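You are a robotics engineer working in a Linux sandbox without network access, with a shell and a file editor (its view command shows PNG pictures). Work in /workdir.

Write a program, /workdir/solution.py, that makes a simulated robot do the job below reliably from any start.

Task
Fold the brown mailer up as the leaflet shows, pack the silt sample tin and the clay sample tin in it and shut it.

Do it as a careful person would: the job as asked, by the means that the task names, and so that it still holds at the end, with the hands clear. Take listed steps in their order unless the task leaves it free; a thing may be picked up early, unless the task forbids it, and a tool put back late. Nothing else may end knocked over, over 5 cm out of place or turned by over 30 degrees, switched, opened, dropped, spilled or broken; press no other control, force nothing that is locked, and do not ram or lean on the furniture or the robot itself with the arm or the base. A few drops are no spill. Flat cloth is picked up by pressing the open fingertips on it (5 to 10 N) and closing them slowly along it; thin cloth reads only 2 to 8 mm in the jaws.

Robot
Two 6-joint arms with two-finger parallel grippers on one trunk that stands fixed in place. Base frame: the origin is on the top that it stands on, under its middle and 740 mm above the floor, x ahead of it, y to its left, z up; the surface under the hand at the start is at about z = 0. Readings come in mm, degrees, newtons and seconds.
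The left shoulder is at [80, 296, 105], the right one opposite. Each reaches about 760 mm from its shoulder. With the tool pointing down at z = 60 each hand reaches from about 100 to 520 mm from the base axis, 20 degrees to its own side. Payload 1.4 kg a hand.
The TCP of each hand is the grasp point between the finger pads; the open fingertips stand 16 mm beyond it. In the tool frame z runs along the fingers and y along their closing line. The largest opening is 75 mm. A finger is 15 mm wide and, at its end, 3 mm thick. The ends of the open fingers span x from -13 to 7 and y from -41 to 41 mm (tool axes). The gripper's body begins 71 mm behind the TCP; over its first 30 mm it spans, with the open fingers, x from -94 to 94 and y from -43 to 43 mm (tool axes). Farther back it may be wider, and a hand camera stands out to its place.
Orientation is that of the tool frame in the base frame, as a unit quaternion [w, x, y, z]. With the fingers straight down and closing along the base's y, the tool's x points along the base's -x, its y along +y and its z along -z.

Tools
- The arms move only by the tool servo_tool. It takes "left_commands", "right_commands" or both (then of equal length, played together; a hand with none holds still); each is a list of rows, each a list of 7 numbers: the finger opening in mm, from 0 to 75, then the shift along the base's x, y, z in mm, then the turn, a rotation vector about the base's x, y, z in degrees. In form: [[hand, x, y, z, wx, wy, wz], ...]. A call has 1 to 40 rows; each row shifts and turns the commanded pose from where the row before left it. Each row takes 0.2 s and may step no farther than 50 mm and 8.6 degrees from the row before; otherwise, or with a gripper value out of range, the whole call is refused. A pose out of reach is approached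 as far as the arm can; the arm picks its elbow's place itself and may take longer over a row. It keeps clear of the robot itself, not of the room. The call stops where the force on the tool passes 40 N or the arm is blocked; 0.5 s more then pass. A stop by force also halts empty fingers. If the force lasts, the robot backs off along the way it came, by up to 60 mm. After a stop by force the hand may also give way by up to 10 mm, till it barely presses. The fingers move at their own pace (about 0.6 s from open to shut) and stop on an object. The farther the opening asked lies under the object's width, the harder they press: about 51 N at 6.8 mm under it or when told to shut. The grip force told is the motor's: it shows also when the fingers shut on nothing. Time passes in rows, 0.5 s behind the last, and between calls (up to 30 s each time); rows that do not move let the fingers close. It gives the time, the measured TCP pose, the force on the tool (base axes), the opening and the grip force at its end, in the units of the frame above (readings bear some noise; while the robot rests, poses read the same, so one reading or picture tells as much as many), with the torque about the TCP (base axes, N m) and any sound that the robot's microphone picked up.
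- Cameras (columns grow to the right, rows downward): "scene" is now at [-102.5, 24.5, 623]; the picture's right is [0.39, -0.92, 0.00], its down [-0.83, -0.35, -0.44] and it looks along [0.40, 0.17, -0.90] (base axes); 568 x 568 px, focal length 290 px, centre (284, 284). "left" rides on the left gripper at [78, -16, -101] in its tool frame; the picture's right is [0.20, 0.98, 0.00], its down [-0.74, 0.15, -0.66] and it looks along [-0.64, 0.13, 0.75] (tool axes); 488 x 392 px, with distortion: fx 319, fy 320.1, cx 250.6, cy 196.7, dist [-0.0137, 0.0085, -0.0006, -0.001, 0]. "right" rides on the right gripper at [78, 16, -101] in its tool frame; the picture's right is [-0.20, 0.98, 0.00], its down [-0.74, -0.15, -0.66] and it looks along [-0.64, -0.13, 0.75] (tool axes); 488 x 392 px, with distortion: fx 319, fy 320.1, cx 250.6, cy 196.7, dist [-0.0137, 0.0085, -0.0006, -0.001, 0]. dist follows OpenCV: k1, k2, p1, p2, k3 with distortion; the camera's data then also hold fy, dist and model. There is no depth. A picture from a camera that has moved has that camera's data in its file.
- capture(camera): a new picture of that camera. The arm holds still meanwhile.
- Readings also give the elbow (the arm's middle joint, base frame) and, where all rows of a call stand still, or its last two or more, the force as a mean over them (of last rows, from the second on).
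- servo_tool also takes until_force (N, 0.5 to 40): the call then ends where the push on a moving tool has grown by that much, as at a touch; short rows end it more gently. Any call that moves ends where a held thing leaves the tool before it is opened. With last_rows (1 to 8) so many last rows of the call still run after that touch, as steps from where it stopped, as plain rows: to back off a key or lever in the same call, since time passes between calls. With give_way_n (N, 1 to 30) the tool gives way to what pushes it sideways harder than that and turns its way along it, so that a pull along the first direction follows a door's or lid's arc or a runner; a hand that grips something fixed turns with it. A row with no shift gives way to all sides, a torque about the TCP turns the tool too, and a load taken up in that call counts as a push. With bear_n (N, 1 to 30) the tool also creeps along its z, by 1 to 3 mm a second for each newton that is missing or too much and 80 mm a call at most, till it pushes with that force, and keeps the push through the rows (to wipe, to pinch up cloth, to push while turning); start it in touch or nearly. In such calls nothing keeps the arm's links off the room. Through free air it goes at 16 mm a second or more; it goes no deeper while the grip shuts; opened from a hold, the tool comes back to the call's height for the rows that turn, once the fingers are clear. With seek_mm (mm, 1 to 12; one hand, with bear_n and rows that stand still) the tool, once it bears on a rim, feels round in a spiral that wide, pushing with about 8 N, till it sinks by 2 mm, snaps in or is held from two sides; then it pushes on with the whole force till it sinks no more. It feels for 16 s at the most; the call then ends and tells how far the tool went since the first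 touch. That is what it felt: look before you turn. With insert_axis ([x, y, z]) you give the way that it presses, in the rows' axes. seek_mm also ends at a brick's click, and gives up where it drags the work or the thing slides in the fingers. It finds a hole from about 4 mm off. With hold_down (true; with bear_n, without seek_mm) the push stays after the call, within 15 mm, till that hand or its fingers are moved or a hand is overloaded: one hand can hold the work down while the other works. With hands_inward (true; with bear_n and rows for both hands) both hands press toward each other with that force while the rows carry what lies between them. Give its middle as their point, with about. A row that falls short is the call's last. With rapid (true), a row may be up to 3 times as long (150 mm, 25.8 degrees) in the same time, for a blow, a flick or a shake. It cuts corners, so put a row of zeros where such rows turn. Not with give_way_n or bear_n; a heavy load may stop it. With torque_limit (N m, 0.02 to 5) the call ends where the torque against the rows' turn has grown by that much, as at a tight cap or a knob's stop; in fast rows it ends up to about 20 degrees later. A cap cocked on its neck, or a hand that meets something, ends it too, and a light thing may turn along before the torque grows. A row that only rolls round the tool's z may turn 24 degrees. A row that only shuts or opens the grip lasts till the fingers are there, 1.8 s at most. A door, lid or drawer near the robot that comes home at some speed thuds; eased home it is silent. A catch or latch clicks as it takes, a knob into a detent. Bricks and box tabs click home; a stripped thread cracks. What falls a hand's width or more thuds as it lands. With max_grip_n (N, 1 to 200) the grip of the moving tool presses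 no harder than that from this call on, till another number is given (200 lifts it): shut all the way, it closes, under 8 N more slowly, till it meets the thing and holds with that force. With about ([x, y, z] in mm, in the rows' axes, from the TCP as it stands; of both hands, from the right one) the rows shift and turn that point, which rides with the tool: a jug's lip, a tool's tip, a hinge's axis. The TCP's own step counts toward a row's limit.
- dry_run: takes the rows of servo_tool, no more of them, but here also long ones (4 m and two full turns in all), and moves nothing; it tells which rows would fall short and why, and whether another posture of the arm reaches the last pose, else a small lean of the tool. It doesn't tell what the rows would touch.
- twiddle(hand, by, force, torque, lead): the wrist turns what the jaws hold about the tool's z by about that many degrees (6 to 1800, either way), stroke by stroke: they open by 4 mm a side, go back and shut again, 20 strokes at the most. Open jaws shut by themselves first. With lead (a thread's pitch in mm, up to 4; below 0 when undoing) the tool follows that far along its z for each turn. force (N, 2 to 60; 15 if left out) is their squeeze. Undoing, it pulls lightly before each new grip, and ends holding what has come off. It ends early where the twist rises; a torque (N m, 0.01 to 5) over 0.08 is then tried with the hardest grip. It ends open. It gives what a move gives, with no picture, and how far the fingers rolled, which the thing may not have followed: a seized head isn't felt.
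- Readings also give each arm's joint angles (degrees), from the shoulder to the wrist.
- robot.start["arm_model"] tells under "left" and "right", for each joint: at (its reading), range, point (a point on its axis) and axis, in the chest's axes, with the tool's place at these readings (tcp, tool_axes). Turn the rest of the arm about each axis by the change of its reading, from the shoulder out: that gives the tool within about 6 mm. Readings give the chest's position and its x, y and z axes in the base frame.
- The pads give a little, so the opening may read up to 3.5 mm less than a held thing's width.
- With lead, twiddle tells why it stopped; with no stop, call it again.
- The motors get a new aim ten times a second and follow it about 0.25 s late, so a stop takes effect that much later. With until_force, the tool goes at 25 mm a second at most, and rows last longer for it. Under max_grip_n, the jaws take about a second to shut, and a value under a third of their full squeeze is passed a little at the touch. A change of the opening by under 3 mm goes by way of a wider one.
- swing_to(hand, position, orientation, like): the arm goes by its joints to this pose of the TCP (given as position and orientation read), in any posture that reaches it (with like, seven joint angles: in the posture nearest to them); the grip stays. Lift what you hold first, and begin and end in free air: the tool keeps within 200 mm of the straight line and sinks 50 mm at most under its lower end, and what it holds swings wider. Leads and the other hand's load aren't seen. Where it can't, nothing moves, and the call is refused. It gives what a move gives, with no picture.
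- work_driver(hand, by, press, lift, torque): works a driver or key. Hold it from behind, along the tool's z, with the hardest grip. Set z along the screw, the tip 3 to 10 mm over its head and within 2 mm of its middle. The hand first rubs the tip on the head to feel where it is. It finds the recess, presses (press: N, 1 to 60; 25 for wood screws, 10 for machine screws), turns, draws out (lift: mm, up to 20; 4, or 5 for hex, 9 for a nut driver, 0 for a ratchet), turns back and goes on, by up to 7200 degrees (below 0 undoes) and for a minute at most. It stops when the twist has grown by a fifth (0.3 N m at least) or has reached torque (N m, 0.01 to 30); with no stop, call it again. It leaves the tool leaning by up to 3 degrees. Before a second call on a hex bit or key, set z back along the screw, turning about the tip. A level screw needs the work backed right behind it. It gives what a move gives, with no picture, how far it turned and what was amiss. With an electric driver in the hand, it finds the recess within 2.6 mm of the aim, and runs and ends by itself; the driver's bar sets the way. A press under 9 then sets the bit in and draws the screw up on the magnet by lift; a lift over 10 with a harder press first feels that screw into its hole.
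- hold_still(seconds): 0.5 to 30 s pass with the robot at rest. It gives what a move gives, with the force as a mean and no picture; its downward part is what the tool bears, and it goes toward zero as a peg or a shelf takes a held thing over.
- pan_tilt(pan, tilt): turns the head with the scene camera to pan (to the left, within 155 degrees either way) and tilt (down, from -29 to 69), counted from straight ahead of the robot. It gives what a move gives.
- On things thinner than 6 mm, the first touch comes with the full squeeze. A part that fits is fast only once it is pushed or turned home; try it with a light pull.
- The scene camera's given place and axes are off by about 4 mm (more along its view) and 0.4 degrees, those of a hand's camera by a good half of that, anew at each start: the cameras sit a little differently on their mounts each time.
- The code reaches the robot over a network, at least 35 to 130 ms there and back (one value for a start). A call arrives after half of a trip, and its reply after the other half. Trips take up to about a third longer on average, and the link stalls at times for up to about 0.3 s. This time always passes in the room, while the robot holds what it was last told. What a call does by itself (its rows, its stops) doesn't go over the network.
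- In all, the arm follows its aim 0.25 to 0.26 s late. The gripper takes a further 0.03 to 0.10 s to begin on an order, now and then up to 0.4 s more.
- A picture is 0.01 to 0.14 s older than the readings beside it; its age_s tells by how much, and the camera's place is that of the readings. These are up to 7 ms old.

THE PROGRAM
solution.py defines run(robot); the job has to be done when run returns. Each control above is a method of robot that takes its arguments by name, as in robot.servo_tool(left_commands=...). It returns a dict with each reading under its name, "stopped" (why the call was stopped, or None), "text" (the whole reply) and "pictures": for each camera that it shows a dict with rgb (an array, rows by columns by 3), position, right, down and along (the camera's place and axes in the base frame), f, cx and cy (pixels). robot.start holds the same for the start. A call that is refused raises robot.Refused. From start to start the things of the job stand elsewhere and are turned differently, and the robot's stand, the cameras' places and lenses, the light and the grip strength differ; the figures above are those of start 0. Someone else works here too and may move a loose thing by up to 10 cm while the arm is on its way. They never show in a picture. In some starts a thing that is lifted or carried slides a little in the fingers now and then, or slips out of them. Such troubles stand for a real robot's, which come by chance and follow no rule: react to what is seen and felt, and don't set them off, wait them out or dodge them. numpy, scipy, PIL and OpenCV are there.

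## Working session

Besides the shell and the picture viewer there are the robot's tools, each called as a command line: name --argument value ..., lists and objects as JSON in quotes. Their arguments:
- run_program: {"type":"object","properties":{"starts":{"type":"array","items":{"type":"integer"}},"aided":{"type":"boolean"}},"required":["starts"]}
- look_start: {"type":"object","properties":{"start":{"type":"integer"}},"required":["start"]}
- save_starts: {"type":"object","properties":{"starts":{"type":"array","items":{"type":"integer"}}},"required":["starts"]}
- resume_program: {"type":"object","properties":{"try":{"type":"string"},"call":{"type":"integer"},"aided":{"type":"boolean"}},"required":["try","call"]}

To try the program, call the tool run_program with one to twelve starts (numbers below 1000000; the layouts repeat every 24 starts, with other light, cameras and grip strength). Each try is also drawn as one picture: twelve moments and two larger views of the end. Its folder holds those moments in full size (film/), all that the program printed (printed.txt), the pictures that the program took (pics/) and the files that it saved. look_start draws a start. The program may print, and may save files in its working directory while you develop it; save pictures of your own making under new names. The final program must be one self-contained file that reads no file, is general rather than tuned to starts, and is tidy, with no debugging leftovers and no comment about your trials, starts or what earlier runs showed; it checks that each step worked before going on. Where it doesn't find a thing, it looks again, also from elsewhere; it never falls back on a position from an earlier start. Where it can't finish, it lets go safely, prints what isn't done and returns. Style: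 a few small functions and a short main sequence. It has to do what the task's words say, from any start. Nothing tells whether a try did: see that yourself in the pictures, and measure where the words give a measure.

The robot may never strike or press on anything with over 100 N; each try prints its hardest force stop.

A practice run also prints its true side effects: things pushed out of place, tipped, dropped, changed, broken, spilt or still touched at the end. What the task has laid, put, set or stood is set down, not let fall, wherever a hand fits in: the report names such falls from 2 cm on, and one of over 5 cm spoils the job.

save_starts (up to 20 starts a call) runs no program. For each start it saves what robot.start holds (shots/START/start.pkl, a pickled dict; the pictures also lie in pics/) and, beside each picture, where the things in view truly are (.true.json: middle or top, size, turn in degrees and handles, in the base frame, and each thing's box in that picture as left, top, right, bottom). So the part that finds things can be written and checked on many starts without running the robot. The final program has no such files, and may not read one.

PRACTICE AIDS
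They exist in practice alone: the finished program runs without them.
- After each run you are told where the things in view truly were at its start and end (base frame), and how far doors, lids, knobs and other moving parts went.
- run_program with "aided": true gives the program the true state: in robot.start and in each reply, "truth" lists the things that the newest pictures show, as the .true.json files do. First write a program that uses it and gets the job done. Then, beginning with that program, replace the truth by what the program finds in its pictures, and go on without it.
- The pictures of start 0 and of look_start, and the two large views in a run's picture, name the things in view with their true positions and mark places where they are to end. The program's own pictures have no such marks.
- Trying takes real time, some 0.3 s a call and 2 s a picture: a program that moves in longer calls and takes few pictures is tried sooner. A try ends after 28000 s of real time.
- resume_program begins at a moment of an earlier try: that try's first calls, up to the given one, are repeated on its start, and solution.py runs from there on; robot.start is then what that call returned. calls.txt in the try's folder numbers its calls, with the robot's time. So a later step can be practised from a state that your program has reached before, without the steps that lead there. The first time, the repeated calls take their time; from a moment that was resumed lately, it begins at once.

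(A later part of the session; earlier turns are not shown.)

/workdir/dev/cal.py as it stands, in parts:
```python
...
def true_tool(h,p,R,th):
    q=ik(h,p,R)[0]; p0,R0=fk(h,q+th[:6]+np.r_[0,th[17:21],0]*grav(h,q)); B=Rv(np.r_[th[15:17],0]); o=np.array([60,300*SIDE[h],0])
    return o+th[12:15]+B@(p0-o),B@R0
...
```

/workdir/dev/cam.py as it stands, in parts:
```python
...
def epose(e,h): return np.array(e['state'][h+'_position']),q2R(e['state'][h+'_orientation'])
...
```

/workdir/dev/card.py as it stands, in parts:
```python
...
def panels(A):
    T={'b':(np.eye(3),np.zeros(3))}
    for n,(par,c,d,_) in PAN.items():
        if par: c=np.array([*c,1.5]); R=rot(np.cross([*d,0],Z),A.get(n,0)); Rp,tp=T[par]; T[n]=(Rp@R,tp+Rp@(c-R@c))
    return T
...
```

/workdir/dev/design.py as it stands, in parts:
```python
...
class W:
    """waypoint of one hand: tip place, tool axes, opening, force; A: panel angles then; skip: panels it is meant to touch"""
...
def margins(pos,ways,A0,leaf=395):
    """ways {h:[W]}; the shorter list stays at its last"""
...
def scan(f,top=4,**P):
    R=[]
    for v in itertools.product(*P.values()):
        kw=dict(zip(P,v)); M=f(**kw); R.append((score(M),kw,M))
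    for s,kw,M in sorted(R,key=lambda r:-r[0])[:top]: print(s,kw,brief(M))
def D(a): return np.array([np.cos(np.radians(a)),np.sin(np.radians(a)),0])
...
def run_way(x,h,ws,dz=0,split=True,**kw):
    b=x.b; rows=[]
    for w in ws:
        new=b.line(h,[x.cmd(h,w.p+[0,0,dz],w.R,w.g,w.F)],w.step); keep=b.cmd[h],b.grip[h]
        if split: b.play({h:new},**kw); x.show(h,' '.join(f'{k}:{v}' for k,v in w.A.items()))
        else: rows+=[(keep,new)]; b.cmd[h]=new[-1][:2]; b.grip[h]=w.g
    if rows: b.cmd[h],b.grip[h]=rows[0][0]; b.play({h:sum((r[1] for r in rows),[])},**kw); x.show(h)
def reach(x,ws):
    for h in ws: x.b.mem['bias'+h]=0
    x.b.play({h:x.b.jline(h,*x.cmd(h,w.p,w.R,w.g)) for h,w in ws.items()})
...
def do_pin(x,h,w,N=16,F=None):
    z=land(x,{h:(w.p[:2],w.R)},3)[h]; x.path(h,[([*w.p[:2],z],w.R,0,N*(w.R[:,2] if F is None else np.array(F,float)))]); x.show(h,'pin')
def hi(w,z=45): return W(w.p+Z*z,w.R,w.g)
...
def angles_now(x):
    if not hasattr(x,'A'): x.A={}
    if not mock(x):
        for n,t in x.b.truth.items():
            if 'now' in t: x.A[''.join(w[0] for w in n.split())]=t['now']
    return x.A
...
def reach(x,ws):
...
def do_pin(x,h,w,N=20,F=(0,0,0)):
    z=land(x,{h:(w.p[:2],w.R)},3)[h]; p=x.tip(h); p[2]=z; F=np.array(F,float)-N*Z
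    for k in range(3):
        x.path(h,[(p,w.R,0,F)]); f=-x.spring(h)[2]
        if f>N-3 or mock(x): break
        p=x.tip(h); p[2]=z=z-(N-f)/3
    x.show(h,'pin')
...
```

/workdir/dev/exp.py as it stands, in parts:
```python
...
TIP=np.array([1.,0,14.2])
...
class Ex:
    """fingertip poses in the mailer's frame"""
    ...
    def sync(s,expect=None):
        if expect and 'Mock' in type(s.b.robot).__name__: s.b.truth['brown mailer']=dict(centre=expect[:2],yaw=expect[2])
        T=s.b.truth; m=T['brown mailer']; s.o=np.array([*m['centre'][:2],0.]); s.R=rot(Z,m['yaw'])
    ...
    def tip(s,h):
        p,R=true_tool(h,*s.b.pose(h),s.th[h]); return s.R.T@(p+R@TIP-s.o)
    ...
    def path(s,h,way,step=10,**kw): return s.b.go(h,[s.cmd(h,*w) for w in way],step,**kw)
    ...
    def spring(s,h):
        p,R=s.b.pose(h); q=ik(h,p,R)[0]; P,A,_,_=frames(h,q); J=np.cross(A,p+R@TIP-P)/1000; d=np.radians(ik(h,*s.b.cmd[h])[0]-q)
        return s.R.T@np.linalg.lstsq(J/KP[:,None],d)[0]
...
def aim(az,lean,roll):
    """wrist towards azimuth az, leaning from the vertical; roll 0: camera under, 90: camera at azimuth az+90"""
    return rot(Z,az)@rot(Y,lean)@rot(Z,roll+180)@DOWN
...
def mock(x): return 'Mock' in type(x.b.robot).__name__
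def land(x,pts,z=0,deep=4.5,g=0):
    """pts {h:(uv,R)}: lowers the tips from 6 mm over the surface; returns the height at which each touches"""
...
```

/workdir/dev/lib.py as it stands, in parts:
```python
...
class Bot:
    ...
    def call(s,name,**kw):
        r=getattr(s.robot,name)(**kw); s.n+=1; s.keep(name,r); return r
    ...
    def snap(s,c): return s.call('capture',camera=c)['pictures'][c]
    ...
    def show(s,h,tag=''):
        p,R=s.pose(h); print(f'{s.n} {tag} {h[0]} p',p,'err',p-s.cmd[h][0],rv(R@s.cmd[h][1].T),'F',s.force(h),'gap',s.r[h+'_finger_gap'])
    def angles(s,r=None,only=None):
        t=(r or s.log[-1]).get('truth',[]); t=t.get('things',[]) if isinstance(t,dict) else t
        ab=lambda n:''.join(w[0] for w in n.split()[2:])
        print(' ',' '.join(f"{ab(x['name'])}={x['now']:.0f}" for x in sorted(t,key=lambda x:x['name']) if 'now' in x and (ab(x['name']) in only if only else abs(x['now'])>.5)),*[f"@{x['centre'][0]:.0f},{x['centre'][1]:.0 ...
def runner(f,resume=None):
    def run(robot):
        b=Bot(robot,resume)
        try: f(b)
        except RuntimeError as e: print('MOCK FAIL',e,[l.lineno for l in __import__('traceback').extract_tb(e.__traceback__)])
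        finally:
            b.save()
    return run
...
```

run_program --starts '[18]' --aided true

```text
start 18: the program ran to its end; ended at 0 s after 0 calls; force stops 0; side effects: none; picture: runs/035_start18/film.png
truly, at the start (base frame, mm): brown mailer middle [149.0, 2.0, 2.0], turned -61.0 degrees; silt sample tin middle [273.0, 283.0, 12.0], turned -64.0 degrees; brown mailer inside top [152.0, 4.0, 3.0], turned -61.0 degrees; clay sample tin middle [274.0, -199.0, 12.0], turned -17.0 degrees; brown mailer tuck flap middle [357.0, 117.0, 2.0], turned to -0.0 degrees (shut 90.0, open 0.0); brown mailer left lid wing middle [244.0, 165.0, 2.0], turned to 0.0 degrees (shut 90.0, open 0.0); brown mailer right inner wall middle [234.0, -153.0, 2.0], turned to 0.0 degrees (shut 90.0, open 0.0); brown mailer lid middle [290.0, 80.0, 2.0], turned to -0.0 degrees (shut 90.0, open 0.0); brown mailer right wall top middle [220.0, -126.0, 2.0], turned to 0.0 degrees (shut 90.0, open 0.0); mailer leaflet middle [522.0, 22.0, 133.0], turned -93.0 degrees; brown mailer right back ear middle [271.0, -54.0, 2.0], turned to 0.0 degrees (shut 90.0, open 0.0); brown mailer right outer wall middle [205.0, -99.0, 2.0], turned to -0.0 degrees (shut 90.0, open 0.0); brown mailer left back ear middle [167.0, 136.0, 2.0], turned to 0.0 degrees (shut 90.0, open 0.0); brown mailer right lid wing middle [338.0, -5.0, 2.0], turned to 0.0 degrees (shut 90.0, open 0.0); brown mailer back wall middle [220.0, 42.0, 2.0], turned to -0.0 degrees (shut 90.0, open 0.0); brown mailer right front ear middle [131.0, -131.0, 2.0], turned to -0.0 degrees (shut 90.0, open 0.0)
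truly, at the end (base frame, mm): brown mailer middle [149.0, 2.0, 2.0], turned -61.0 degrees; silt sample tin middle [273.0, 283.0, 12.0], turned -64.0 degrees; brown mailer inside top [152.0, 4.0, 3.0], turned -61.0 degrees; clay sample tin middle [274.0, -199.0, 12.0], turned -17.0 degrees; brown mailer tuck flap middle [357.0, 117.0, 2.0], turned to -0.0 degrees (shut 90.0, open 0.0); brown mailer left lid wing middle [244.0, 165.0, 2.0], turned to 0.0 degrees (shut 90.0, open 0.0); brown mailer right inner wall middle [234.0, -153.0, 2.0], turned to 0.0 degrees (shut 90.0, open 0.0); brown mailer lid middle [290.0, 80.0, 2.0], turned to -0.0 degrees (shut 90.0, open 0.0); brown mailer right wall top middle [220.0, -126.0, 2.0], turned to 0.0 degrees (shut 90.0, open 0.0); mailer leaflet middle [522.0, 22.0, 133.0], turned -93.0 degrees; brown mailer right back ear middle [271.0, -54.0, 2.0], turned to 0.0 degrees (shut 90.0, open 0.0); brown mailer right outer wall middle [205.0, -99.0, 2.0], turned to -0.0 degrees (shut 90.0, open 0.0); brown mailer left back ear middle [167.0, 136.0, 2.0], turned to 0.0 degrees (shut 90.0, open 0.0); brown mailer right lid wing middle [338.0, -5.0, 2.0], turned to 0.0 degrees (shut 90.0, open 0.0); brown mailer back wall middle [220.0, 42.0, 2.0], turned to -0.0 degrees (shut 90.0, open 0.0); brown mailer right front ear middle [131.0, -131.0, 2.0], turned to -0.0 degrees (shut 90.0, open 0.0)
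truly, parts that move: brown mailer tuck flap turns from 90 (shut) to 0 (open) degrees: -0 at the start, -0 to -0 on the way, -0 at the end; brown mailer left lid wing turns from 90 (shut) to 0 (open) degrees: 0 at the start, 0 to 0 on the way, 0 at the end; brown mailer right inner wall turns from 90 (shut) to 0 (open) degrees: 0 at the start, 0 to 0 on the way, 0 at the end; brown mailer lid turns from 90 (shut) to 0 (open) degrees: -0 at the start, -0 to -0 on the way, -0 at the end; brown mailer right wall top turns from 90 (shut) to 0 (open) degrees: 0 at the start, 0 to 0 on the way, 0 at the end; brown mailer right back ear turns from 90 (shut) to 0 (open) degrees: 0 at the start, 0 to 0 on the way, 0 at the end; brown mailer right outer wall turns from 90 (shut) to 0 (open) degrees: -0 at the start, -0 to -0 on the way, -0 at the end; brown mailer left back ear turns from 90 (shut) to 0 (open) degrees: 0 at the start, 0 to 0 on the way, 0 at the end
MOCK FAIL unreachable right [  0. 272.  45.] [ 52.   68.5  13.8  91.9  74.4 -68.5] [84, 6, 88, 14]
```

resume_program --try "028_start18" --call 13 --aided true

```text
start 18: the program ran to its end; ended at 60 s after 17 calls; force stops 0; side effects: mailer is still touched; picture: runs/036_start18/film.png
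truly, at the start (base frame, mm): brown mailer middle [149.0, 2.0, 2.0], turned -61.0 degrees; silt sample tin middle [273.0, 283.0, 12.0], turned -64.0 degrees; brown mailer inside top [152.0, 4.0, 3.0], turned -61.0 degrees; clay sample tin middle [274.0, -199.0, 12.0], turned -17.0 degrees; brown mailer tuck flap middle [357.0, 117.0, 2.0], turned to -0.0 degrees (shut 90.0, open 0.0); brown mailer left lid wing middle [244.0, 165.0, 2.0], turned to 0.0 degrees (shut 90.0, open 0.0); brown mailer right inner wall middle [234.0, -153.0, 2.0], turned to 0.0 degrees (shut 90.0, open 0.0); brown mailer lid middle [290.0, 80.0, 2.0], turned to -0.0 degrees (shut 90.0, open 0.0); brown mailer right wall top middle [220.0, -126.0, 2.0], turned to 0.0 degrees (shut 90.0, open 0.0); mailer leaflet middle [522.0, 22.0, 133.0], turned -93.0 degrees; brown mailer right back ear middle [271.0, -54.0, 2.0], turned to 0.0 degrees (shut 90.0, open 0.0); brown mailer right outer wall middle [205.0, -99.0, 2.0], turned to -0.0 degrees (shut 90.0, open 0.0); brown mailer left back ear middle [167.0, 136.0, 2.0], turned to 0.0 degrees (shut 90.0, open 0.0); brown mailer right lid wing middle [338.0, -5.0, 2.0], turned to 0.0 degrees (shut 90.0, open 0.0); brown mailer back wall middle [220.0, 42.0, 2.0], turned to -0.0 degrees (shut 90.0, open 0.0); brown mailer right front ear middle [131.0, -131.0, 2.0], turned to -0.0 degrees (shut 90.0, open 0.0)
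truly, at the end (base frame, mm): brown mailer middle [96.0, 6.0, 2.0], turned -81.0 degrees; silt sample tin middle [273.0, 283.0, 12.0], turned -64.0 degrees; clay sample tin middle [274.0, -199.0, 12.0], turned -17.0 degrees; brown mailer back wall middle [177.0, 18.0, 2.0], turned to 0.6 degrees (shut 90.0, open 0.0); brown mailer front wall middle [16.0, -7.0, 2.0], turned to 0.0 degrees (shut 90.0, open 0.0); brown mailer left outer wall middle [79.0, 120.0, 2.0], turned to 0.2 degrees (shut 90.0, open 0.0); brown mailer left back ear middle [159.0, 125.0, 2.0], turned to 0.0 degrees (shut 90.0, open 0.0); brown mailer left front ear middle [1.0, 101.0, 2.0], turned to 0.0 degrees (shut 90.0, open 0.0); brown mailer left wall top middle [74.0, 151.0, 2.0], turned to -0.0 degrees (shut 90.0, open 0.0); brown mailer right outer wall middle [114.0, -109.0, 2.0], turned to 0.0 degrees (shut 90.0, open 0.0); brown mailer right back ear middle [192.0, -89.0, 2.0], turned to 0.0 degrees (shut 90.0, open 0.0); brown mailer left inner wall middle [69.0, 181.0, 2.0], turned to -0.0 degrees (shut 90.0, open 0.0); brown mailer right front ear middle [34.0, -114.0, 2.0], turned to 0.0 degrees (shut 90.0, open 0.0); brown mailer lid middle [256.0, 30.0, 2.0], turned to -0.8 degrees (shut 90.0, open 0.0); brown mailer right wall top middle [119.0, -139.0, 2.0], turned to -0.0 degrees (shut 90.0, open 0.0); brown mailer left lid wing middle [242.0, 126.0, 2.0], turned to 0.0 degrees (shut 90.0, open 0.0)
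truly, parts that move: brown mailer tuck flap turns from 90 (shut) to 0 (open) degrees: -0 at the start, -0 to 2.4 on the way, 0.9 at the end; brown mailer left lid wing turns from 90 (shut) to 0 (open) degrees: 0 at the start, 0 to 0 on the way, 0 at the end; brown mailer right inner wall turns from 90 (shut) to 0 (open) degrees: 0 at the start, 0 to 0 on the way, 0 at the end; brown mailer lid turns from 90 (shut) to 0 (open) degrees: -0 at the start, -0.8 to 8.5 on the way, -0.8 at the end; brown mailer right wall top turns from 90 (shut) to 0 (open) degrees: 0 at the start, 0 to 0 on the way, -0 at the end; brown mailer right back ear turns from 90 (shut) to 0 (open) degrees: 0 at the start, 0 to 0 on the way, 0 at the end; brown mailer right outer wall turns from 90 (shut) to 0 (open) degrees: -0 at the start, -0 to 0.1 on the way, 0 at the end; brown mailer left back ear turns from 90 (shut) to 0 (open) degrees: 0 at the start, 0 to 0 on the way, 0 at the end
17 land 3.5 l [-19.6   6.    2.8] F [  1.5   2.3 -12.8]  bw=0 fw=0 l=-0 tf=-0 @96,6,2 -81 t0
18 pin l [-20.3   5.4   2.5] F [ -0.    1.5 -14. ]  bw=0 fw=0 l=-0 tf=0 @96,6,2 -81 t0
20 land 1.4 r [ -0.7 271.9   0.9] F [-1.7  0.7 -7.5]  bw=0 fw=0 l=-0 tf=0 @96,6,2 -81 t0
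21  r [ -0.7 261.1   1.5] F [-0.2 -6.2 -4.1]  bw=0 fw=0 l=-0 tf=0 @96,6,2 -81 t0
22 bw:3 r [ -1.2 261.1   9. ] F [ 0.7 -6.7  4.1]  bw=1 fw=0 l=1 tf=0 @96,6,2 -81 t0
23 bw:8 r [ -1.2 259.3  27.4] F [ 0.  -7.   3.4]  bw=3 fw=0 l=4 tf=1 @96,6,2 -81 t0
24 bw:15 r [ -1.2 254.   52.5] F [ 0.6 -7.5  2.3]  bw=7 fw=0 l=8 tf=2 @96,6,2 -81 t0
25 bw:25 r [  4.7 222.3  86.3] F [-0.4 -0.2  0.3]  bw=1 fw=0 l=-1 tf=1 @96,6,2 -81 t0
26 bw:35 r [  2.2 209.1 117.2] F [0.5 0.2 2.1]  bw=1 fw=0 l=-1 tf=1 @96,6,2 -81 t0
27 bw:45 r [  0.8 192.3 145.1] F [ 0.3 -0.1  3.1]  bw=1 fw=0 l=-1 tf=1 @96,6,2 -81 t0
28 bw:55 r [ -0.7 178.9 151.8] F [-0.1  0.4  0.3]  bw=1 fw=0 l=-1 tf=1 @96,6,2 -81 t0
29 bw:70 r [  0.1 138.6 150.9] F [-0.  -0.1  1.2]  bw=1 fw=0 l=-1 @96,6,2 -81 t0
   ! 30 None ['right hand out of reach, approached as far as the arm can: row 11 (row 11: the arm would meet the other arm; short by 6.0 mm and 0.0 degrees)']
MOCK FAIL blocked [84, 7, 44, 54]
```

```bash
cd /workdir; cat > /tmp/s.py <<'EOF'
import sys; sys.path.insert(0,'/workdir/dev')
from design import *
L=pickle.load(open('runs/036_start18/log.pkl','rb')); th=pickle.load(open('dev/th18.pkl','rb'))
for e in L:
    if e['n'] in range(20,26):
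        T=e['known']; m=T['brown mailer']; o=np.array([*m['centre'][:2],0]); Rm=rot(Z,m['yaw']); A={k:T[n]['now'] for k,n in(('bw','back wall'),('l','lid'),('tf','tuck flap'))}
        R,t=card.panels(A)['tf']; E=R@[0,262,0]+t; p,Rt=true_tool('right',*epose(e,'right'),th['right']); tip=Rm.T@(p+Rt@TIP-o)
        print(e['n'],e['clock'],A,'edge',E,'tip',tip,'rel',R.T@(tip-E),'z',(Rm.T@Rt)[:,2]*57)
EOF
python3 /tmp/s.py
```

```text
20 38.0 {'bw': 0.0, 'l': -0.1, 'tf': 0.0} edge [  0.  262.   -0.3] tip [ -0.7 271.9   0.9] rel [-0.7  9.9  1.2] z [-17.3  -0.7 -54.3]
21 42.0 {'bw': 0.0, 'l': -0.1, 'tf': 0.0} edge [  0.  262.   -0.3] tip [ -0.7 261.1   1.5] rel [-0.7 -0.9  1.8] z [-17.7  -1.2 -54.2]
22 43.4 {'bw': 0.8, 'l': 1.3, 'tf': 0.2} edge [  0.  261.9   6.5] tip [ -1.2 261.1   9. ] rel [-1.2 -0.8  2.5] z [-17.6  -1.2 -54.2]
23 45.0 {'bw': 3.4, 'l': 4.2, 'tf': 1.1} edge [  0.  260.7  24.4] tip [ -1.2 259.3  27.4] rel [-1.2 -0.9  3.1] z [-17.3  -0.6 -54.3]
24 47.0 {'bw': 7.1, 'l': 8.5, 'tf': 2.4} edge [  0.  255.8  50. ] tip [ -1.2 254.   52.5] rel [-1.2 -1.   3. ] z [-17.5   0.4 -54.2]
25 49.4 {'bw': 0.6, 'l': -0.8, 'tf': 0.9} edge [  0.  262.    0.8] tip [  4.7 222.3  86.3] rel [  4.7 -38.7  85.9] z [-16.4  -2.9 -54.5]
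```

```bash
cd /workdir; cat >> dev/design.py <<'EOF'
def lidpt(u,r,t,off=4): return np.array([u,54,1.5])+(D(90)*np.cos(np.radians(t))+Z*np.sin(np.radians(t)))*r+(D(90)*np.sin(np.radians(t))-Z*np.cos(np.radians(t)))*off
def lidn(t): return -D(90)*np.sin(np.radians(t))+Z*np.cos(np.radians(t))
def wingway(roll,lean,az1,lean1,az0=0,r=114):
    R=lambda t:aim(np.interp(t,[0,60],[az0,az1]),np.interp(t,[30,90],[lean,lean1]),roll); k=('rlw','l'); A=lambda t,w=40:{'bw':t,'rlw':w}
    w=[W([133,54+r,45],R(0),A=A(0,20)),W([133,54+r,1],R(0)),W([104,54+r,2],R(0),0,[-2,0,0],A(0,30),k,4)]
    return w+[W(lidpt(u,r,t),R(t),0,lidn(t)*1.5+[-f,0,0],A(t),k,5) for t,u,f in((8,90,2),(20,84,2),(40,80,1),(60,78,0),(80,76,0),(97,72,0))]+[W(lidpt(u,r,t),R(90),A=A(t,20),skip=k,step=10) for t,u in((80,80),(60,95))]+[W(lidpt(150,r,60),R(90),A=A(50,20))]
EOF
cat > /tmp/s.py <<'EOF'
import sys; sys.path.insert(0,'/workdir/dev')
from design import *
pos=(105,9,-81)
scan(lambda roll,lean,az1,lean1:margins(pos,{'right':wingway(roll,lean,az1,lean1),'left':[W([-20,5,3],aim(210,15,-45),skip=('b',))]},{'tf':14,'llw':22}),top=8,roll=[-90,-135,180,90,-45],lean=[40,50],az1=[0,25,45],lean1=[35,50])
EOF
time python3 /tmp/s.py
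```

```text
10 {'roll': -45, 'lean': 40, 'az1': 0, 'lean1': 50} cr=(6,6,'tf',[-31,9,-16]) leaf=(23,1) arm=(15,8,'left','tf') cl=(5,8,'l',[7,43,-62])
10 {'roll': -45, 'lean': 50, 'az1': 0, 'lean1': 50} cr=(9,6,'tf',[-31,9,-16]) leaf=(11,1) arm=(15,8,'left','tf') cl=(5,8,'l',[7,43,-62])
8 {'roll': -45, 'lean': 50, 'az1': 0, 'lean1': 35} cr=(4,6,'tf',[-31,9,-16]) leaf=(11,1) arm=(15,8,'left','tf') cl=(5,8,'l',[7,43,-62])
6 {'roll': -45, 'lean': 40, 'az1': 25, 'lean1': 50} jr=(8,11,3) cr=(3,6,'tf',[-31,9,-16]) leaf=(23,1) arm=(15,8,'left','tf') cl=(5,8,'l',[7,43,-62])
6 {'roll': -45, 'lean': 50, 'az1': 25, 'lean1': 35} jr=(14,11,3) cr=(3,6,'tf',[-31,0,-16]) leaf=(11,1) arm=(15,8,'left','tf') cl=(5,8,'l',[7,43,-62])
4 {'roll': -45, 'lean': 50, 'az1': 25, 'lean1': 50} jr=(8,11,3) cr=(2,6,'tf',[-31,9,-16]) leaf=(11,1) arm=(15,8,'left','tf') cl=(5,8,'l',[7,43,-62])
2 {'roll': -45, 'lean': 40, 'az1': 0, 'lean1': 35} cr=(1,6,'tf',[-31,9,-16]) leaf=(23,1) arm=(15,8,'left','tf') cl=(5,8,'l',[7,43,-62])
2 {'roll': -45, 'lean': 40, 'az1': 25, 'lean1': 35} jr=(14,11,3) cr=(1,6,'tf',[-29,0,-22]) leaf=(23,1) arm=(15,8,'left','tf') cl=(5,8,'l',[7,43,-62])
real	0m8.580s
user	0m8.718s
sys	0m0.044s
```

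```bash
cd /workdir; cat > /tmp/s.py <<'EOF'
import sys; sys.path.insert(0,'/workdir/dev')
from design import *
pos=(105,9,-81)
scan(lambda roll,lean,az1,lean1:margins(pos,{'right':wingway(roll,lean,az1,lean1),'left':[W([-20,-5,3],aim(210,15,-45),skip=('b',))]},{'tf':14,'llw':22}),top=8,roll=[-90,-70,90],lean=[40,50],az1=[-20,0,25],lean1=[50,60])
EOF
time python3 /tmp/s.py
```

```text
6 {'roll': -70, 'lean': 40, 'az1': -20, 'lean1': 50} cr=(14,1,'table',[6,-7,-10]) leaf=(6,1) arm=(24,8,'left','tf') cl=(15,8,'l',[7,43,-62]) sl=(21,11)
6 {'roll': -70, 'lean': 40, 'az1': -20, 'lean1': 60} jr=(20,8,2) cr=(14,1,'table',[6,-7,-10]) leaf=(6,1) arm=(24,8,'left','tf') cl=(15,8,'l',[7,43,-62]) sl=(21,11)
6 {'roll': -70, 'lean': 40, 'az1': 0, 'lean1': 50} cr=(13,5,'tf',[-31,9,-16]) leaf=(6,1) arm=(24,8,'left','tf') cl=(15,8,'l',[7,43,-62]) sl=(21,11)
6 {'roll': -70, 'lean': 40, 'az1': 0, 'lean1': 60} cr=(14,1,'table',[6,-7,-10]) leaf=(6,1) arm=(24,8,'left','tf') cl=(15,8,'l',[7,43,-62]) sl=(21,11)
6 {'roll': -70, 'lean': 40, 'az1': 25, 'lean1': 50} jr=(9,11,3) cr=(6,5,'tf',[-31,9,-16]) leaf=(6,1) arm=(24,8,'left','tf') cl=(15,8,'l',[7,43,-62]) sl=(21,11)
3.0 {'roll': -70, 'lean': 40, 'az1': 25, 'lean1': 60} jr=(2,11,3) cr=(7,5,'tf',[-31,9,-16]) leaf=(5,11) arm=(24,8,'left','tf') cl=(15,8,'l',[7,43,-62]) sl=(21,11)
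-4 {'roll': -90, 'lean': 40, 'az1': -20, 'lean1': 50} cr=(15,1,'table',[-27,-7,-10]) leaf=(-4,1) arm=(24,8,'left','tf') cl=(15,8,'l',[7,43,-62]) sl=(21,11)
-4 {'roll': -90, 'lean': 40, 'az1': -20, 'lean1': 60} jr=(17,8,2) cr=(15,1,'table',[-27,-7,-10]) leaf=(-4,1) arm=(24,8,'left','tf') cl=(15,8,'l',[7,43,-62]) sl=(21,11)
real	0m5.430s
user	0m5.594s
sys	0m0.036s
```

```bash
cd /workdir; cat > solution.py <<'EOF'
import sys; sys.path.insert(0,'/workdir/dev')
from design import *
def main(b):
    x=Ex(b); x.only=['tf','l','bw','fw','rlw']; h='right'
    pin=W([-20,-3,3],aim(210,15,-45)); ws=wingway(-75,45,0,50)
    reach(x,{h:ws[0],'left':hi(pin)}); do_pin(x,'left',pin,18,(0,1,0)); x.sync()
    z=land(x,{h:(ws[1].p[:2],ws[1].R)})[h]; run_way(x,h,ws[2:-3],z); b.snap('scene'); b.call('hold_still',seconds=5)
    run_way(x,h,ws[-3:],z); b.snap('scene'); b.angles()
run=runner(main,('034_start18',84))
EOF
python3 dev/mock.py 034_start18 84
```

```text
 
mock time 36 calls 106
```

resume_program --try "034_start18" --call 84 --aided true

```text
start 18: the program ran to its end; ended at 171 s after 20 calls; force stops 0; side effects: mailer is still touched; picture: runs/037_start18/film.png
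truly, at the start (base frame, mm): brown mailer middle [149.0, 2.0, 2.0], turned -61.0 degrees; silt sample tin middle [273.0, 283.0, 12.0], turned -64.0 degrees; brown mailer inside top [152.0, 4.0, 3.0], turned -61.0 degrees; clay sample tin middle [274.0, -199.0, 12.0], turned -17.0 degrees; brown mailer tuck flap middle [357.0, 117.0, 2.0], turned to -0.0 degrees (shut 90.0, open 0.0); brown mailer left lid wing middle [244.0, 165.0, 2.0], turned to 0.0 degrees (shut 90.0, open 0.0); brown mailer right inner wall middle [234.0, -153.0, 2.0], turned to 0.0 degrees (shut 90.0, open 0.0); brown mailer lid middle [290.0, 80.0, 2.0], turned to -0.0 degrees (shut 90.0, open 0.0); brown mailer right wall top middle [220.0, -126.0, 2.0], turned to 0.0 degrees (shut 90.0, open 0.0); mailer leaflet middle [522.0, 22.0, 133.0], turned -93.0 degrees; brown mailer right back ear middle [271.0, -54.0, 2.0], turned to 0.0 degrees (shut 90.0, open 0.0); brown mailer right outer wall middle [205.0, -99.0, 2.0], turned to -0.0 degrees (shut 90.0, open 0.0); brown mailer left back ear middle [167.0, 136.0, 2.0], turned to 0.0 degrees (shut 90.0, open 0.0); brown mailer right lid wing middle [338.0, -5.0, 2.0], turned to 0.0 degrees (shut 90.0, open 0.0); brown mailer back wall middle [220.0, 42.0, 2.0], turned to -0.0 degrees (shut 90.0, open 0.0); brown mailer right front ear middle [131.0, -131.0, 2.0], turned to -0.0 degrees (shut 90.0, open 0.0)
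truly, at the end (base frame, mm): brown mailer middle [107.0, 11.0, 2.0], turned -80.0 degrees; silt sample tin middle [273.0, 283.0, 12.0], turned -64.0 degrees; brown mailer inside top [111.0, 11.0, 3.0], turned -80.0 degrees; clay sample tin middle [274.0, -199.0, 12.0], turned -17.0 degrees; brown mailer front wall middle [27.0, -4.0, 2.0], turned to 0.1 degrees (shut 90.0, open 0.0); brown mailer left outer wall middle [86.0, 125.0, 2.0], turned to 0.1 degrees (shut 90.0, open 0.0); brown mailer back wall middle [187.0, 25.0, 2.0], turned to 0.7 degrees (shut 90.0, open 0.0); brown mailer left front ear middle [8.0, 103.0, 2.0], turned to 0.0 degrees (shut 90.0, open 0.0); brown mailer right back ear middle [205.0, -82.0, 2.0], turned to 0.1 degrees (shut 90.0, open 0.0); brown mailer left wall top middle [80.0, 155.0, 2.0], turned to -0.0 degrees (shut 90.0, open 0.0); brown mailer left back ear middle [166.0, 132.0, 2.0], turned to 0.1 degrees (shut 90.0, open 0.0); brown mailer right lid wing middle [283.0, -51.0, 14.0], turned to 36.8 degrees (shut 90.0, open 0.0); brown mailer right outer wall middle [128.0, -103.0, 2.0], turned to 0.0 degrees (shut 90.0, open 0.0); brown mailer right front ear middle [48.0, -110.0, 2.0], turned to 0.0 degrees (shut 90.0, open 0.0); brown mailer right inner wall middle [139.0, -163.0, 2.0], turned to 0.0 degrees (shut 90.0, open 0.0); brown mailer right wall top middle [133.0, -134.0, 2.0], turned to -0.0 degrees (shut 90.0, open 0.0)
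truly, parts that move: brown mailer tuck flap turns from 90 (shut) to 0 (open) degrees: -0 at the start, -0 to 38.5 on the way, 13.9 at the end; brown mailer left lid wing turns from 90 (shut) to 0 (open) degrees: 0 at the start, 0 to 50.3 on the way, 21.8 at the end; brown mailer right inner wall turns from 90 (shut) to 0 (open) degrees: 0 at the start, 0 to 0 on the way, 0 at the end; brown mailer lid turns from 90 (shut) to 0 (open) degrees: -0 at the start, -1.1 to 3.4 on the way, -1.1 at the end; brown mailer right wall top turns from 90 (shut) to 0 (open) degrees: 0 at the start, 0 to 0 on the way, -0 at the end; brown mailer right back ear turns from 90 (shut) to 0 (open) degrees: 0 at the start, 0 to 0.1 on the way, 0.1 at the end; brown mailer right outer wall turns from 90 (shut) to 0 (open) degrees: -0 at the start, -0 to 0.1 on the way, 0 at the end; brown mailer left back ear turns from 90 (shut) to 0 (open) degrees: 0 at the start, 0 to 0.1 on the way, 0.1 at the end
88 land 3.2 l [-21.1  -3.3   2.4] F [  1.7   3.  -13.9]  bw=-0 fw=0 l=0 rlw=20 @105,9,2 -81 t0
89 pin l [-21.8  -4.    2.1] F [ -0.    1.  -15.8]  bw=0 fw=0 l=0 rlw=20 @105,9,2 -81 t0
91 land 3.0 r [130.1 165.    2.3] F [-10.    0.1 -14. ]  bw=0 fw=0 l=0 rlw=20 @106,9,2 -81 t0
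92 bw:0 rlw:30 r [106.  168.8   3.5] F [-6.5 -0.5 -6. ]  bw=0 fw=0 l=-0 rlw=29 tf=14 @106,10,2 -80 t0
93 bw:8 rlw:40 r [ 88.8 168.2  14.7] F [-0.8 -0.6 -0.6]  bw=0 fw=0 l=0 rlw=55 tf=14 @107,11,2 -80 t0
94 bw:20 rlw:40 r [ 85.4 161.4  35.9] F [-2.2 -0.8 -0.6]  bw=7 fw=0 l=3 rlw=61 tf=14 @107,11,2 -80 t0
95 bw:40 rlw:40 r [ 80.6 143.2  70.9] F [-0.4 -1.1 -0.3]  bw=1 fw=0 l=-1 rlw=38 @107,11,2 -80 t0
96 bw:60 rlw:40 r [ 77.7 111.5  99.5] F [-1.  -0.9 -2.9]  bw=1 fw=0 l=-1 rlw=37 @107,11,2 -80 t0
97 bw:80 rlw:40 r [ 76.6  75.1 112. ] F [-1.2 -1.  -2.9]  bw=1 fw=0 rlw=37 @107,11,2 -80 t0
98 bw:97 rlw:40 r [ 73.6  38.  115.7] F [-9.1 -1.5 -9.9]  bw=1 fw=0 @107,11,2 -80 t0
101 bw:80 rlw:20 r [ 79.5  76.8 112.8] F [ 0.5 -0.3 -2.3]  bw=1 fw=0 rlw=37 @107,11,2 -80 t0
102 bw:60 rlw:20 r [ 95.4 114.3  97.5] F [-0.1 -0.6 -2.2]  bw=1 fw=0 l=-1 rlw=37 @107,11,2 -80 t0
103 bw:50 rlw:20 r [150.5 113.7  97.8] F [2.1 1.5 2. ]  bw=1 fw=0 rlw=37 @107,11,2 -80 t0
  bw=1 rlw=37 @107,11,2 -80 t0
```

```bash
cd /workdir; cat > solution.py <<'EOF'
import sys; sys.path.insert(0,'/workdir/dev')
from design import *
def trial(x,h,u,N,g,l0,side,k=.3):
    b=x.b; c=np.array([u,54,0.]); d=D(90); L=208; rad=lambda t:d*np.cos(np.radians(t))+Z*np.sin(np.radians(t)); R=lambda t:rot(d,side)@aim(90,l0-k*t,-90)
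    def off(t): y=R(t)[:,1]; return -y*np.sign(y@d)*(g/2-2.5)*(g>0)+2.5*d*(g==0)-2.5*d*(g>0)
    reach(x,{h:W(c+d*(L+10)+off(0)+Z*45,R(0),g)})
    z=land(x,{h:((c+d*(L+8)+off(0))[:2],R(0))},z=off(0)[2],g=g)[h]-off(0)[2]; x.path(h,[(c+d*L+off(0)+Z*(z-2),R(0),g,-N*d)],2); print('trial',N,g,l0,side)
    for t in (0,4,8,12,16,20,25,30,35,40,45):
        if t: x.path(h,[(c+rad(t)*L+off(t)+Z*(z-.5),R(t),g,-N*rad(t)+1*rad(t+90))],4)
        if mock(x): continue
        A=angles_now(x); Rr,tt=card.panels(A)['tf']; E=Rr@[u,262,0]+tt; rel=Rr.T@(x.tip(h)-off(t)-Z*z-E)
        print(f" {t}: bw {A['bw']:.1f} l {A['l']:.1f} tf {A['tf']:.1f}",rel,x.spring(h))
        if t>5 and rel[2]>8: break
    x.path(h,[(x.tip(h)+d*12,R(t),g)]); x.path(h,[(c+d*(L+10)+off(0)+Z*50,R(0),g)],20); b.snap('scene'); b.angles(); x.sync()
    return mock(x) or angles_now(x)['bw']+angles_now(x)['l']<4
def main(b):
    x=Ex(b); x.only=['tf','l','bw']; h='right'
    pin=W([-20,5,3],aim(210,15,-45)); reach(x,{'left':hi(pin)}); do_pin(x,'left',pin,16,(0,2,0)); x.sync()
    trial(x,h,10,3,60,5,0) and trial(x,h,10,5,60,5,0) and trial(x,h,10,7,60,5,0)
run=runner(main,('028_start18',13))
EOF
python3 dev/mock.py 028_start18 13
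```

```text
  MOCK transit left 14 [37.5 -9.7 17.7  1. ] 1
  MOCK call 14 {'both': (-54.9, 13)}
  MOCK call 15 {'both': (-49.1, 2)}
  MOCK call 16 {'both': (-49.7, 2)}
  MOCK call 17 {'both': (-49.5, 0)}
  MOCK call 18 {'both': (-50.4, 0)}
MOCK FAIL unreachable right [ 10.  242.1  47.4] [ 53.5  54.4  39.   90.7  88.2 -47.9] [84, 19, 6, 88, 14] 
mock time 8 calls 18
```

```bash
cd /workdir; python3 - <<'EOF'
s=open('solution.py').read()
s=s.replace("reach(x,{h:W(c+d*(L+10)+off(0)+Z*45,R(0),g)})","reach(x,{h:W(c+d*(L+10)+off(0)+Z*35,R(10),g)})").replace("x.path(h,[(c+d*(L+10)+off(0)+Z*50,R(0),g)],20)","x.path(h,[(c+d*(L+10)+off(0)+Z*40,R(10),g)],20)")
s=s.replace("reach(x,{'left':hi(pin)})","reach(x,{h:W([10,230,40],aim(90,0,-90),75),'left':hi(pin)})").replace(",60,5,0)",",74,4.5,0)").replace("(x,h,10,","(x,h,30,")
open('solution.py','w').write(s)
EOF
python3 dev/mock.py 028_start18 13
```

```text
  MOCK call 70 {'joint right': (7.7, 4)} 
mock time 88 calls 73
```

resume_program --try "028_start18" --call 13 --aided true

```text
start 18: the program ran to its end; ended at 72 s after 32 calls; force stops 0; side effects: mailer is still touched; picture: runs/038_start18/film.png
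truly, at the start (base frame, mm): brown mailer middle [149.0, 2.0, 2.0], turned -61.0 degrees; silt sample tin middle [273.0, 283.0, 12.0], turned -64.0 degrees; brown mailer inside top [152.0, 4.0, 3.0], turned -61.0 degrees; clay sample tin middle [274.0, -199.0, 12.0], turned -17.0 degrees; brown mailer tuck flap middle [357.0, 117.0, 2.0], turned to -0.0 degrees (shut 90.0, open 0.0); brown mailer left lid wing middle [244.0, 165.0, 2.0], turned to 0.0 degrees (shut 90.0, open 0.0); brown mailer right inner wall middle [234.0, -153.0, 2.0], turned to 0.0 degrees (shut 90.0, open 0.0); brown mailer lid middle [290.0, 80.0, 2.0], turned to -0.0 degrees (shut 90.0, open 0.0); brown mailer right wall top middle [220.0, -126.0, 2.0], turned to 0.0 degrees (shut 90.0, open 0.0); mailer leaflet middle [522.0, 22.0, 133.0], turned -93.0 degrees; brown mailer right back ear middle [271.0, -54.0, 2.0], turned to 0.0 degrees (shut 90.0, open 0.0); brown mailer right outer wall middle [205.0, -99.0, 2.0], turned to -0.0 degrees (shut 90.0, open 0.0); brown mailer left back ear middle [167.0, 136.0, 2.0], turned to 0.0 degrees (shut 90.0, open 0.0); brown mailer right lid wing middle [338.0, -5.0, 2.0], turned to 0.0 degrees (shut 90.0, open 0.0); brown mailer back wall middle [220.0, 42.0, 2.0], turned to -0.0 degrees (shut 90.0, open 0.0); brown mailer right front ear middle [131.0, -131.0, 2.0], turned to -0.0 degrees (shut 90.0, open 0.0)
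truly, at the end (base frame, mm): brown mailer middle [96.0, 6.0, 2.0], turned -81.0 degrees; silt sample tin middle [273.0, 283.0, 12.0], turned -64.0 degrees; clay sample tin middle [274.0, -199.0, 12.0], turned -17.0 degrees; brown mailer tuck flap middle [328.0, 41.0, 29.0], turned to 0.8 degrees (shut 90.0, open 0.0); brown mailer back wall middle [177.0, 18.0, 3.0], turned to 2.8 degrees (shut 90.0, open 0.0); brown mailer front wall middle [16.0, -6.0, 2.0], turned to 0.1 degrees (shut 90.0, open 0.0); brown mailer lid middle [255.0, 30.0, 14.0], turned to 8.3 degrees (shut 90.0, open 0.0); brown mailer left outer wall middle [79.0, 120.0, 2.0], turned to 0.3 degrees (shut 90.0, open 0.0); brown mailer right lid wing middle [270.0, -66.0, 14.0], turned to 0.0 degrees (shut 90.0, open 0.0); brown mailer left back ear middle [159.0, 125.0, 3.0], turned to 0.0 degrees (shut 90.0, open 0.0); brown mailer left front ear middle [0.0, 101.0, 2.0], turned to 0.0 degrees (shut 90.0, open 0.0); brown mailer left wall top middle [74.0, 151.0, 2.0], turned to -0.0 degrees (shut 90.0, open 0.0); brown mailer right outer wall middle [113.0, -109.0, 2.0], turned to 0.1 degrees (shut 90.0, open 0.0); brown mailer left lid wing middle [241.0, 126.0, 14.0], turned to 0.0 degrees (shut 90.0, open 0.0); brown mailer right back ear middle [191.0, -90.0, 3.0], turned to 0.0 degrees (shut 90.0, open 0.0); brown mailer right front ear middle [33.0, -114.0, 2.0], turned to 0.0 degrees (shut 90.0, open 0.0)
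truly, parts that move: brown mailer tuck flap turns from 90 (shut) to 0 (open) degrees: -0 at the start, -0 to 4.8 on the way, 0.8 at the end; brown mailer left lid wing turns from 90 (shut) to 0 (open) degrees: 0 at the start, 0 to 0 on the way, 0 at the end; brown mailer right inner wall turns from 90 (shut) to 0 (open) degrees: 0 at the start, 0 to 0 on the way, 0 at the end; brown mailer lid turns from 90 (shut) to 0 (open) degrees: -0 at the start, -0.1 to 33.4 on the way, 8.3 at the end; brown mailer right wall top turns from 90 (shut) to 0 (open) degrees: 0 at the start, 0 to 0 on the way, -0 at the end; brown mailer right back ear turns from 90 (shut) to 0 (open) degrees: 0 at the start, 0 to 0 on the way, 0 at the end; brown mailer right outer wall turns from 90 (shut) to 0 (open) degrees: -0 at the start, -0 to 0.1 on the way, 0.1 at the end; brown mailer left back ear turns from 90 (shut) to 0 (open) degrees: 0 at the start, 0 to 0 on the way, 0 at the end
17 land 3.6 l [-19.5   5.8   2.8] F [  1.5   2.4 -13.1]  bw=0 l=-0 tf=-0 @96,6,2 -81 t0
18 pin l [-20.2   5.2   2.3] F [ -0.1   1.4 -13.3]  bw=0 l=-0 tf=-0 @96,6,2 -81 t0
21 land 2.7 r [ 30.  233.1   2.4] F [ 0.7  0.  -6.3]  bw=0 l=-0 tf=0 @96,6,2 -81 t0
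trial 3 74 4.5 0
 0: bw 0.0 l -0.1 tf 0.0 [-1.2  4.1 -0.4] [ 0.6 -4.6 -2.8]
 4: bw 1.7 l 1.6 tf 0.0 [-0.4 -1.9  2.7] [-0.1 -2.4  1.9]
 8: bw 3.6 l 3.4 tf 0.3 [-0.4 -1.9  2.9] [-1.1 -2.8  4.9]
 12: bw 0.1 l -0.1 tf 0.9 [  2.7 -14.6  40.7] [-1.1 -0.5  2.1]
  tf=1 @96,6,2 -81 t0
31 land 2.9 r [ 29.7 233.2   2.5] F [ 0.6  0.1 -7.5]  bw=0 l=-0 tf=1 @96,6,2 -81 t0
trial 5 74 4.5 0
 0: bw 0.1 l -0.1 tf 0.9 [-1.3  3.3 -1.4] [ 0.8 -6.1 -3.2]
 4: bw 1.7 l 1.7 tf 0.9 [ 0.1 -2.7  0.7] [-0.6 -4.6  2.7]
 8: bw 3.9 l 3.9 tf 0.9 [ 0.  -2.7  1.4] [-0.9 -4.3  2.3]
 12: bw 6.1 l 6.2 tf 1.2 [-0.4 -3.2  1.5] [-0.3 -4.7  2.8]
 16: bw 8.1 l 8.4 tf 2.1 [ 0.1 -2.8  1.3] [-0.7 -4.8  4.4]
 20: bw 10.3 l 10.6 tf 3.0 [-0.1 -2.8  2.1] [-0.7 -4.5  2.9]
 25: bw 13.2 l 13.2 tf 4.0 [-0.3 -2.7  2.2] [-0.4 -4.4  2.3]
 30: bw 15.5 l 16.2 tf 4.8 [-0.1 -2.4  3. ] [-0.8 -4.3  3.6]
 35: bw 16.9 l 21.6 tf 4.8 [-0.3 -1.7  3.2] [-0.8 -3.8  0.8]
 40: bw 17.8 l 27.6 tf 4.8 [-0.4 -1.5  3.3] [-0.6 -3.4  0.4]
 45: bw 18.4 l 33.4 tf 4.8 [-0.3 -0.3  3.4] [-0.6 -3.   3.2]
  bw=3 l=8 tf=1 @96,6,2 -81 t0
```

```bash
cd /workdir; cat >> dev/design.py <<'EOF'
def rearway(az,l0,l1,side,N=6,roll=180,u=88,r=110,s=1):
    """lifts lid and back wall by the rear edge of a wing"""
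    L=205-(u-77)*19/43-54; n=np.array([.4*s,.915]); k=('rlw','llw'); A=lambda t:{'bw':t}; rad=lambda t:D(90)*np.cos(np.radians(t))+Z*np.sin(np.radians(t))
    R=lambda t:rot(Y,s*np.interp(t,[0,45],[side[0],side[1]]))@aim(90-s*az,np.interp(t,[0,45,90],[l0,l1,l1]),roll); pt=lambda t,q,uu=u:np.array([uu*s,54,0])+rad(t)*q; N_=lambda t:X*n[0]+rad(t)*n[1]
    w=[W(pt(0,L+13)+Z*45,R(0)),W(pt(0,L+13),R(0)),W(pt(0,L+5)-Z*1.5,R(0),0,-(N+3)*N_(0),skip=k,step=2)]
    w+=[W(pt(t,L+5)-Z*.5,R(t),0,-N*f*N_(t)+1.3*rad(t+90),A(t),k,4) for t,f in((4,1),(10,1),(18,1),(26,1),(35,.9),(45,.6))]
    w+=[W(pt(t,L)-Z*h+D(90)*6,R(t),0,1.3*rad(t+90),A(t),k,6) for t,h in((55,12),(70,25),(85,32))]
    k+=('l',); w+=[W(lidpt(uu*s,q,t,6),R(t),0,f*rad(t+90),A(t),k,6) for t,q,uu,f in((100,r,u-3,2),(120,r-5,u-10,2),(140,r-10,u-18,4))]
    return w
EOF
cat > /tmp/s.py <<'EOF'
import sys; sys.path.insert(0,'/workdir/dev')
from design import *
pos=(96,6,-81)
scan(lambda az,l0,l1,s0,s1:margins(pos,{'right':rearway(az,l0,l1,(s0,s1))[:13],'left':[W([-20,-5,3],aim(210,15,-45),skip=('b',))]},{}),top=8,az=[0,24],l0=[0,8],l1=[-8,0],s0=[0,10],s1=[15,25])
EOF
time python3 /tmp/s.py
```

```text
1 {'az': 0, 'l0': 0, 'l1': -8, 's0': 0, 's1': 25} jr=(20,0,3) cr=(8,12,'tf',[7,43,-62]) leaf=(1,1) cl=(9,12,'l',[7,43,-85]) sl=(12,12) sb=(20,12)
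1 {'az': 0, 'l0': 0, 'l1': 0, 's0': 0, 's1': 15} jr=(20,0,3) cr=(2,11,'tf',[-1,43,-62]) leaf=(1,1) cl=(9,12,'l',[7,43,-85]) sl=(12,12) sb=(10,12)
1 {'az': 0, 'l0': 0, 'l1': 0, 's0': 0, 's1': 25} jr=(20,0,3) cr=(12,11,'tf',[7,43,-62]) leaf=(1,1) cl=(9,12,'l',[7,43,-85]) sl=(12,12)
0 {'az': 0, 'l0': 0, 'l1': -8, 's0': 0, 's1': 15} jr=(20,0,3) cr=(0,11,'tf',[-10,43,-62]) leaf=(1,1) cl=(9,12,'l',[7,43,-85]) sl=(12,12) sb=(3,12)
0 {'az': 24, 'l0': 0, 'l1': 0, 's0': 0, 's1': 25} jr=(21,0,3) cr=(13,11,'l',[6,7,-10]) leaf=(0,1) cl=(9,12,'l',[7,43,-85]) sl=(12,12) sb=(12,12)
-3 {'az': 0, 'l0': 0, 'l1': -8, 's0': 10, 's1': 15} cr=(0,11,'tf',[-10,43,-62]) leaf=(-3,1) cl=(9,12,'l',[7,43,-85]) sl=(12,12) sb=(3,12)
-3 {'az': 0, 'l0': 0, 'l1': -8, 's0': 10, 's1': 25} cr=(8,12,'tf',[7,43,-62]) leaf=(-3,1) cl=(9,12,'l',[7,43,-85]) sl=(12,12) sb=(20,12)
-3 {'az': 0, 'l0': 0, 'l1': 0, 's0': 10, 's1': 15} jr=(22,8,3) cr=(2,11,'tf',[-1,43,-62]) leaf=(-3,1) cl=(9,12,'l',[7,43,-85]) sl=(12,12) sb=(10,12)
real	0m5.614s
user	0m5.719s
sys	0m0.056s
```

```bash
cd /workdir; cat > solution.py <<'EOF'
import sys; sys.path.insert(0,'/workdir/dev')
from design import *
def main(b):
    x=Ex(b); x.only=['tf','l','bw','rlw']; h='right'
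    pin=W([-20,-5,3],aim(210,15,-45)); ws=rearway(10,2,0,(3,25))[:13]
    reach(x,{h:ws[0],'left':hi(pin)}); do_pin(x,'left',pin,18,(0,2,0)); x.sync()
    z=land(x,{h:(ws[1].p[:2],ws[1].R)})[h]; run_way(x,h,ws[2:],z); b.snap('scene'); b.call('hold_still',seconds=5)
    x.path(h,[(lidpt(88,115,80,8),ws[-1].R),(lidpt(135,125,80,8),ws[-1].R)]); x.show(h); b.snap('scene'); b.angles()
run=runner(main,('028_start18',13))
EOF
python3 dev/mock.py 028_start18 13
```

```text
 
mock time 37 calls 37
```

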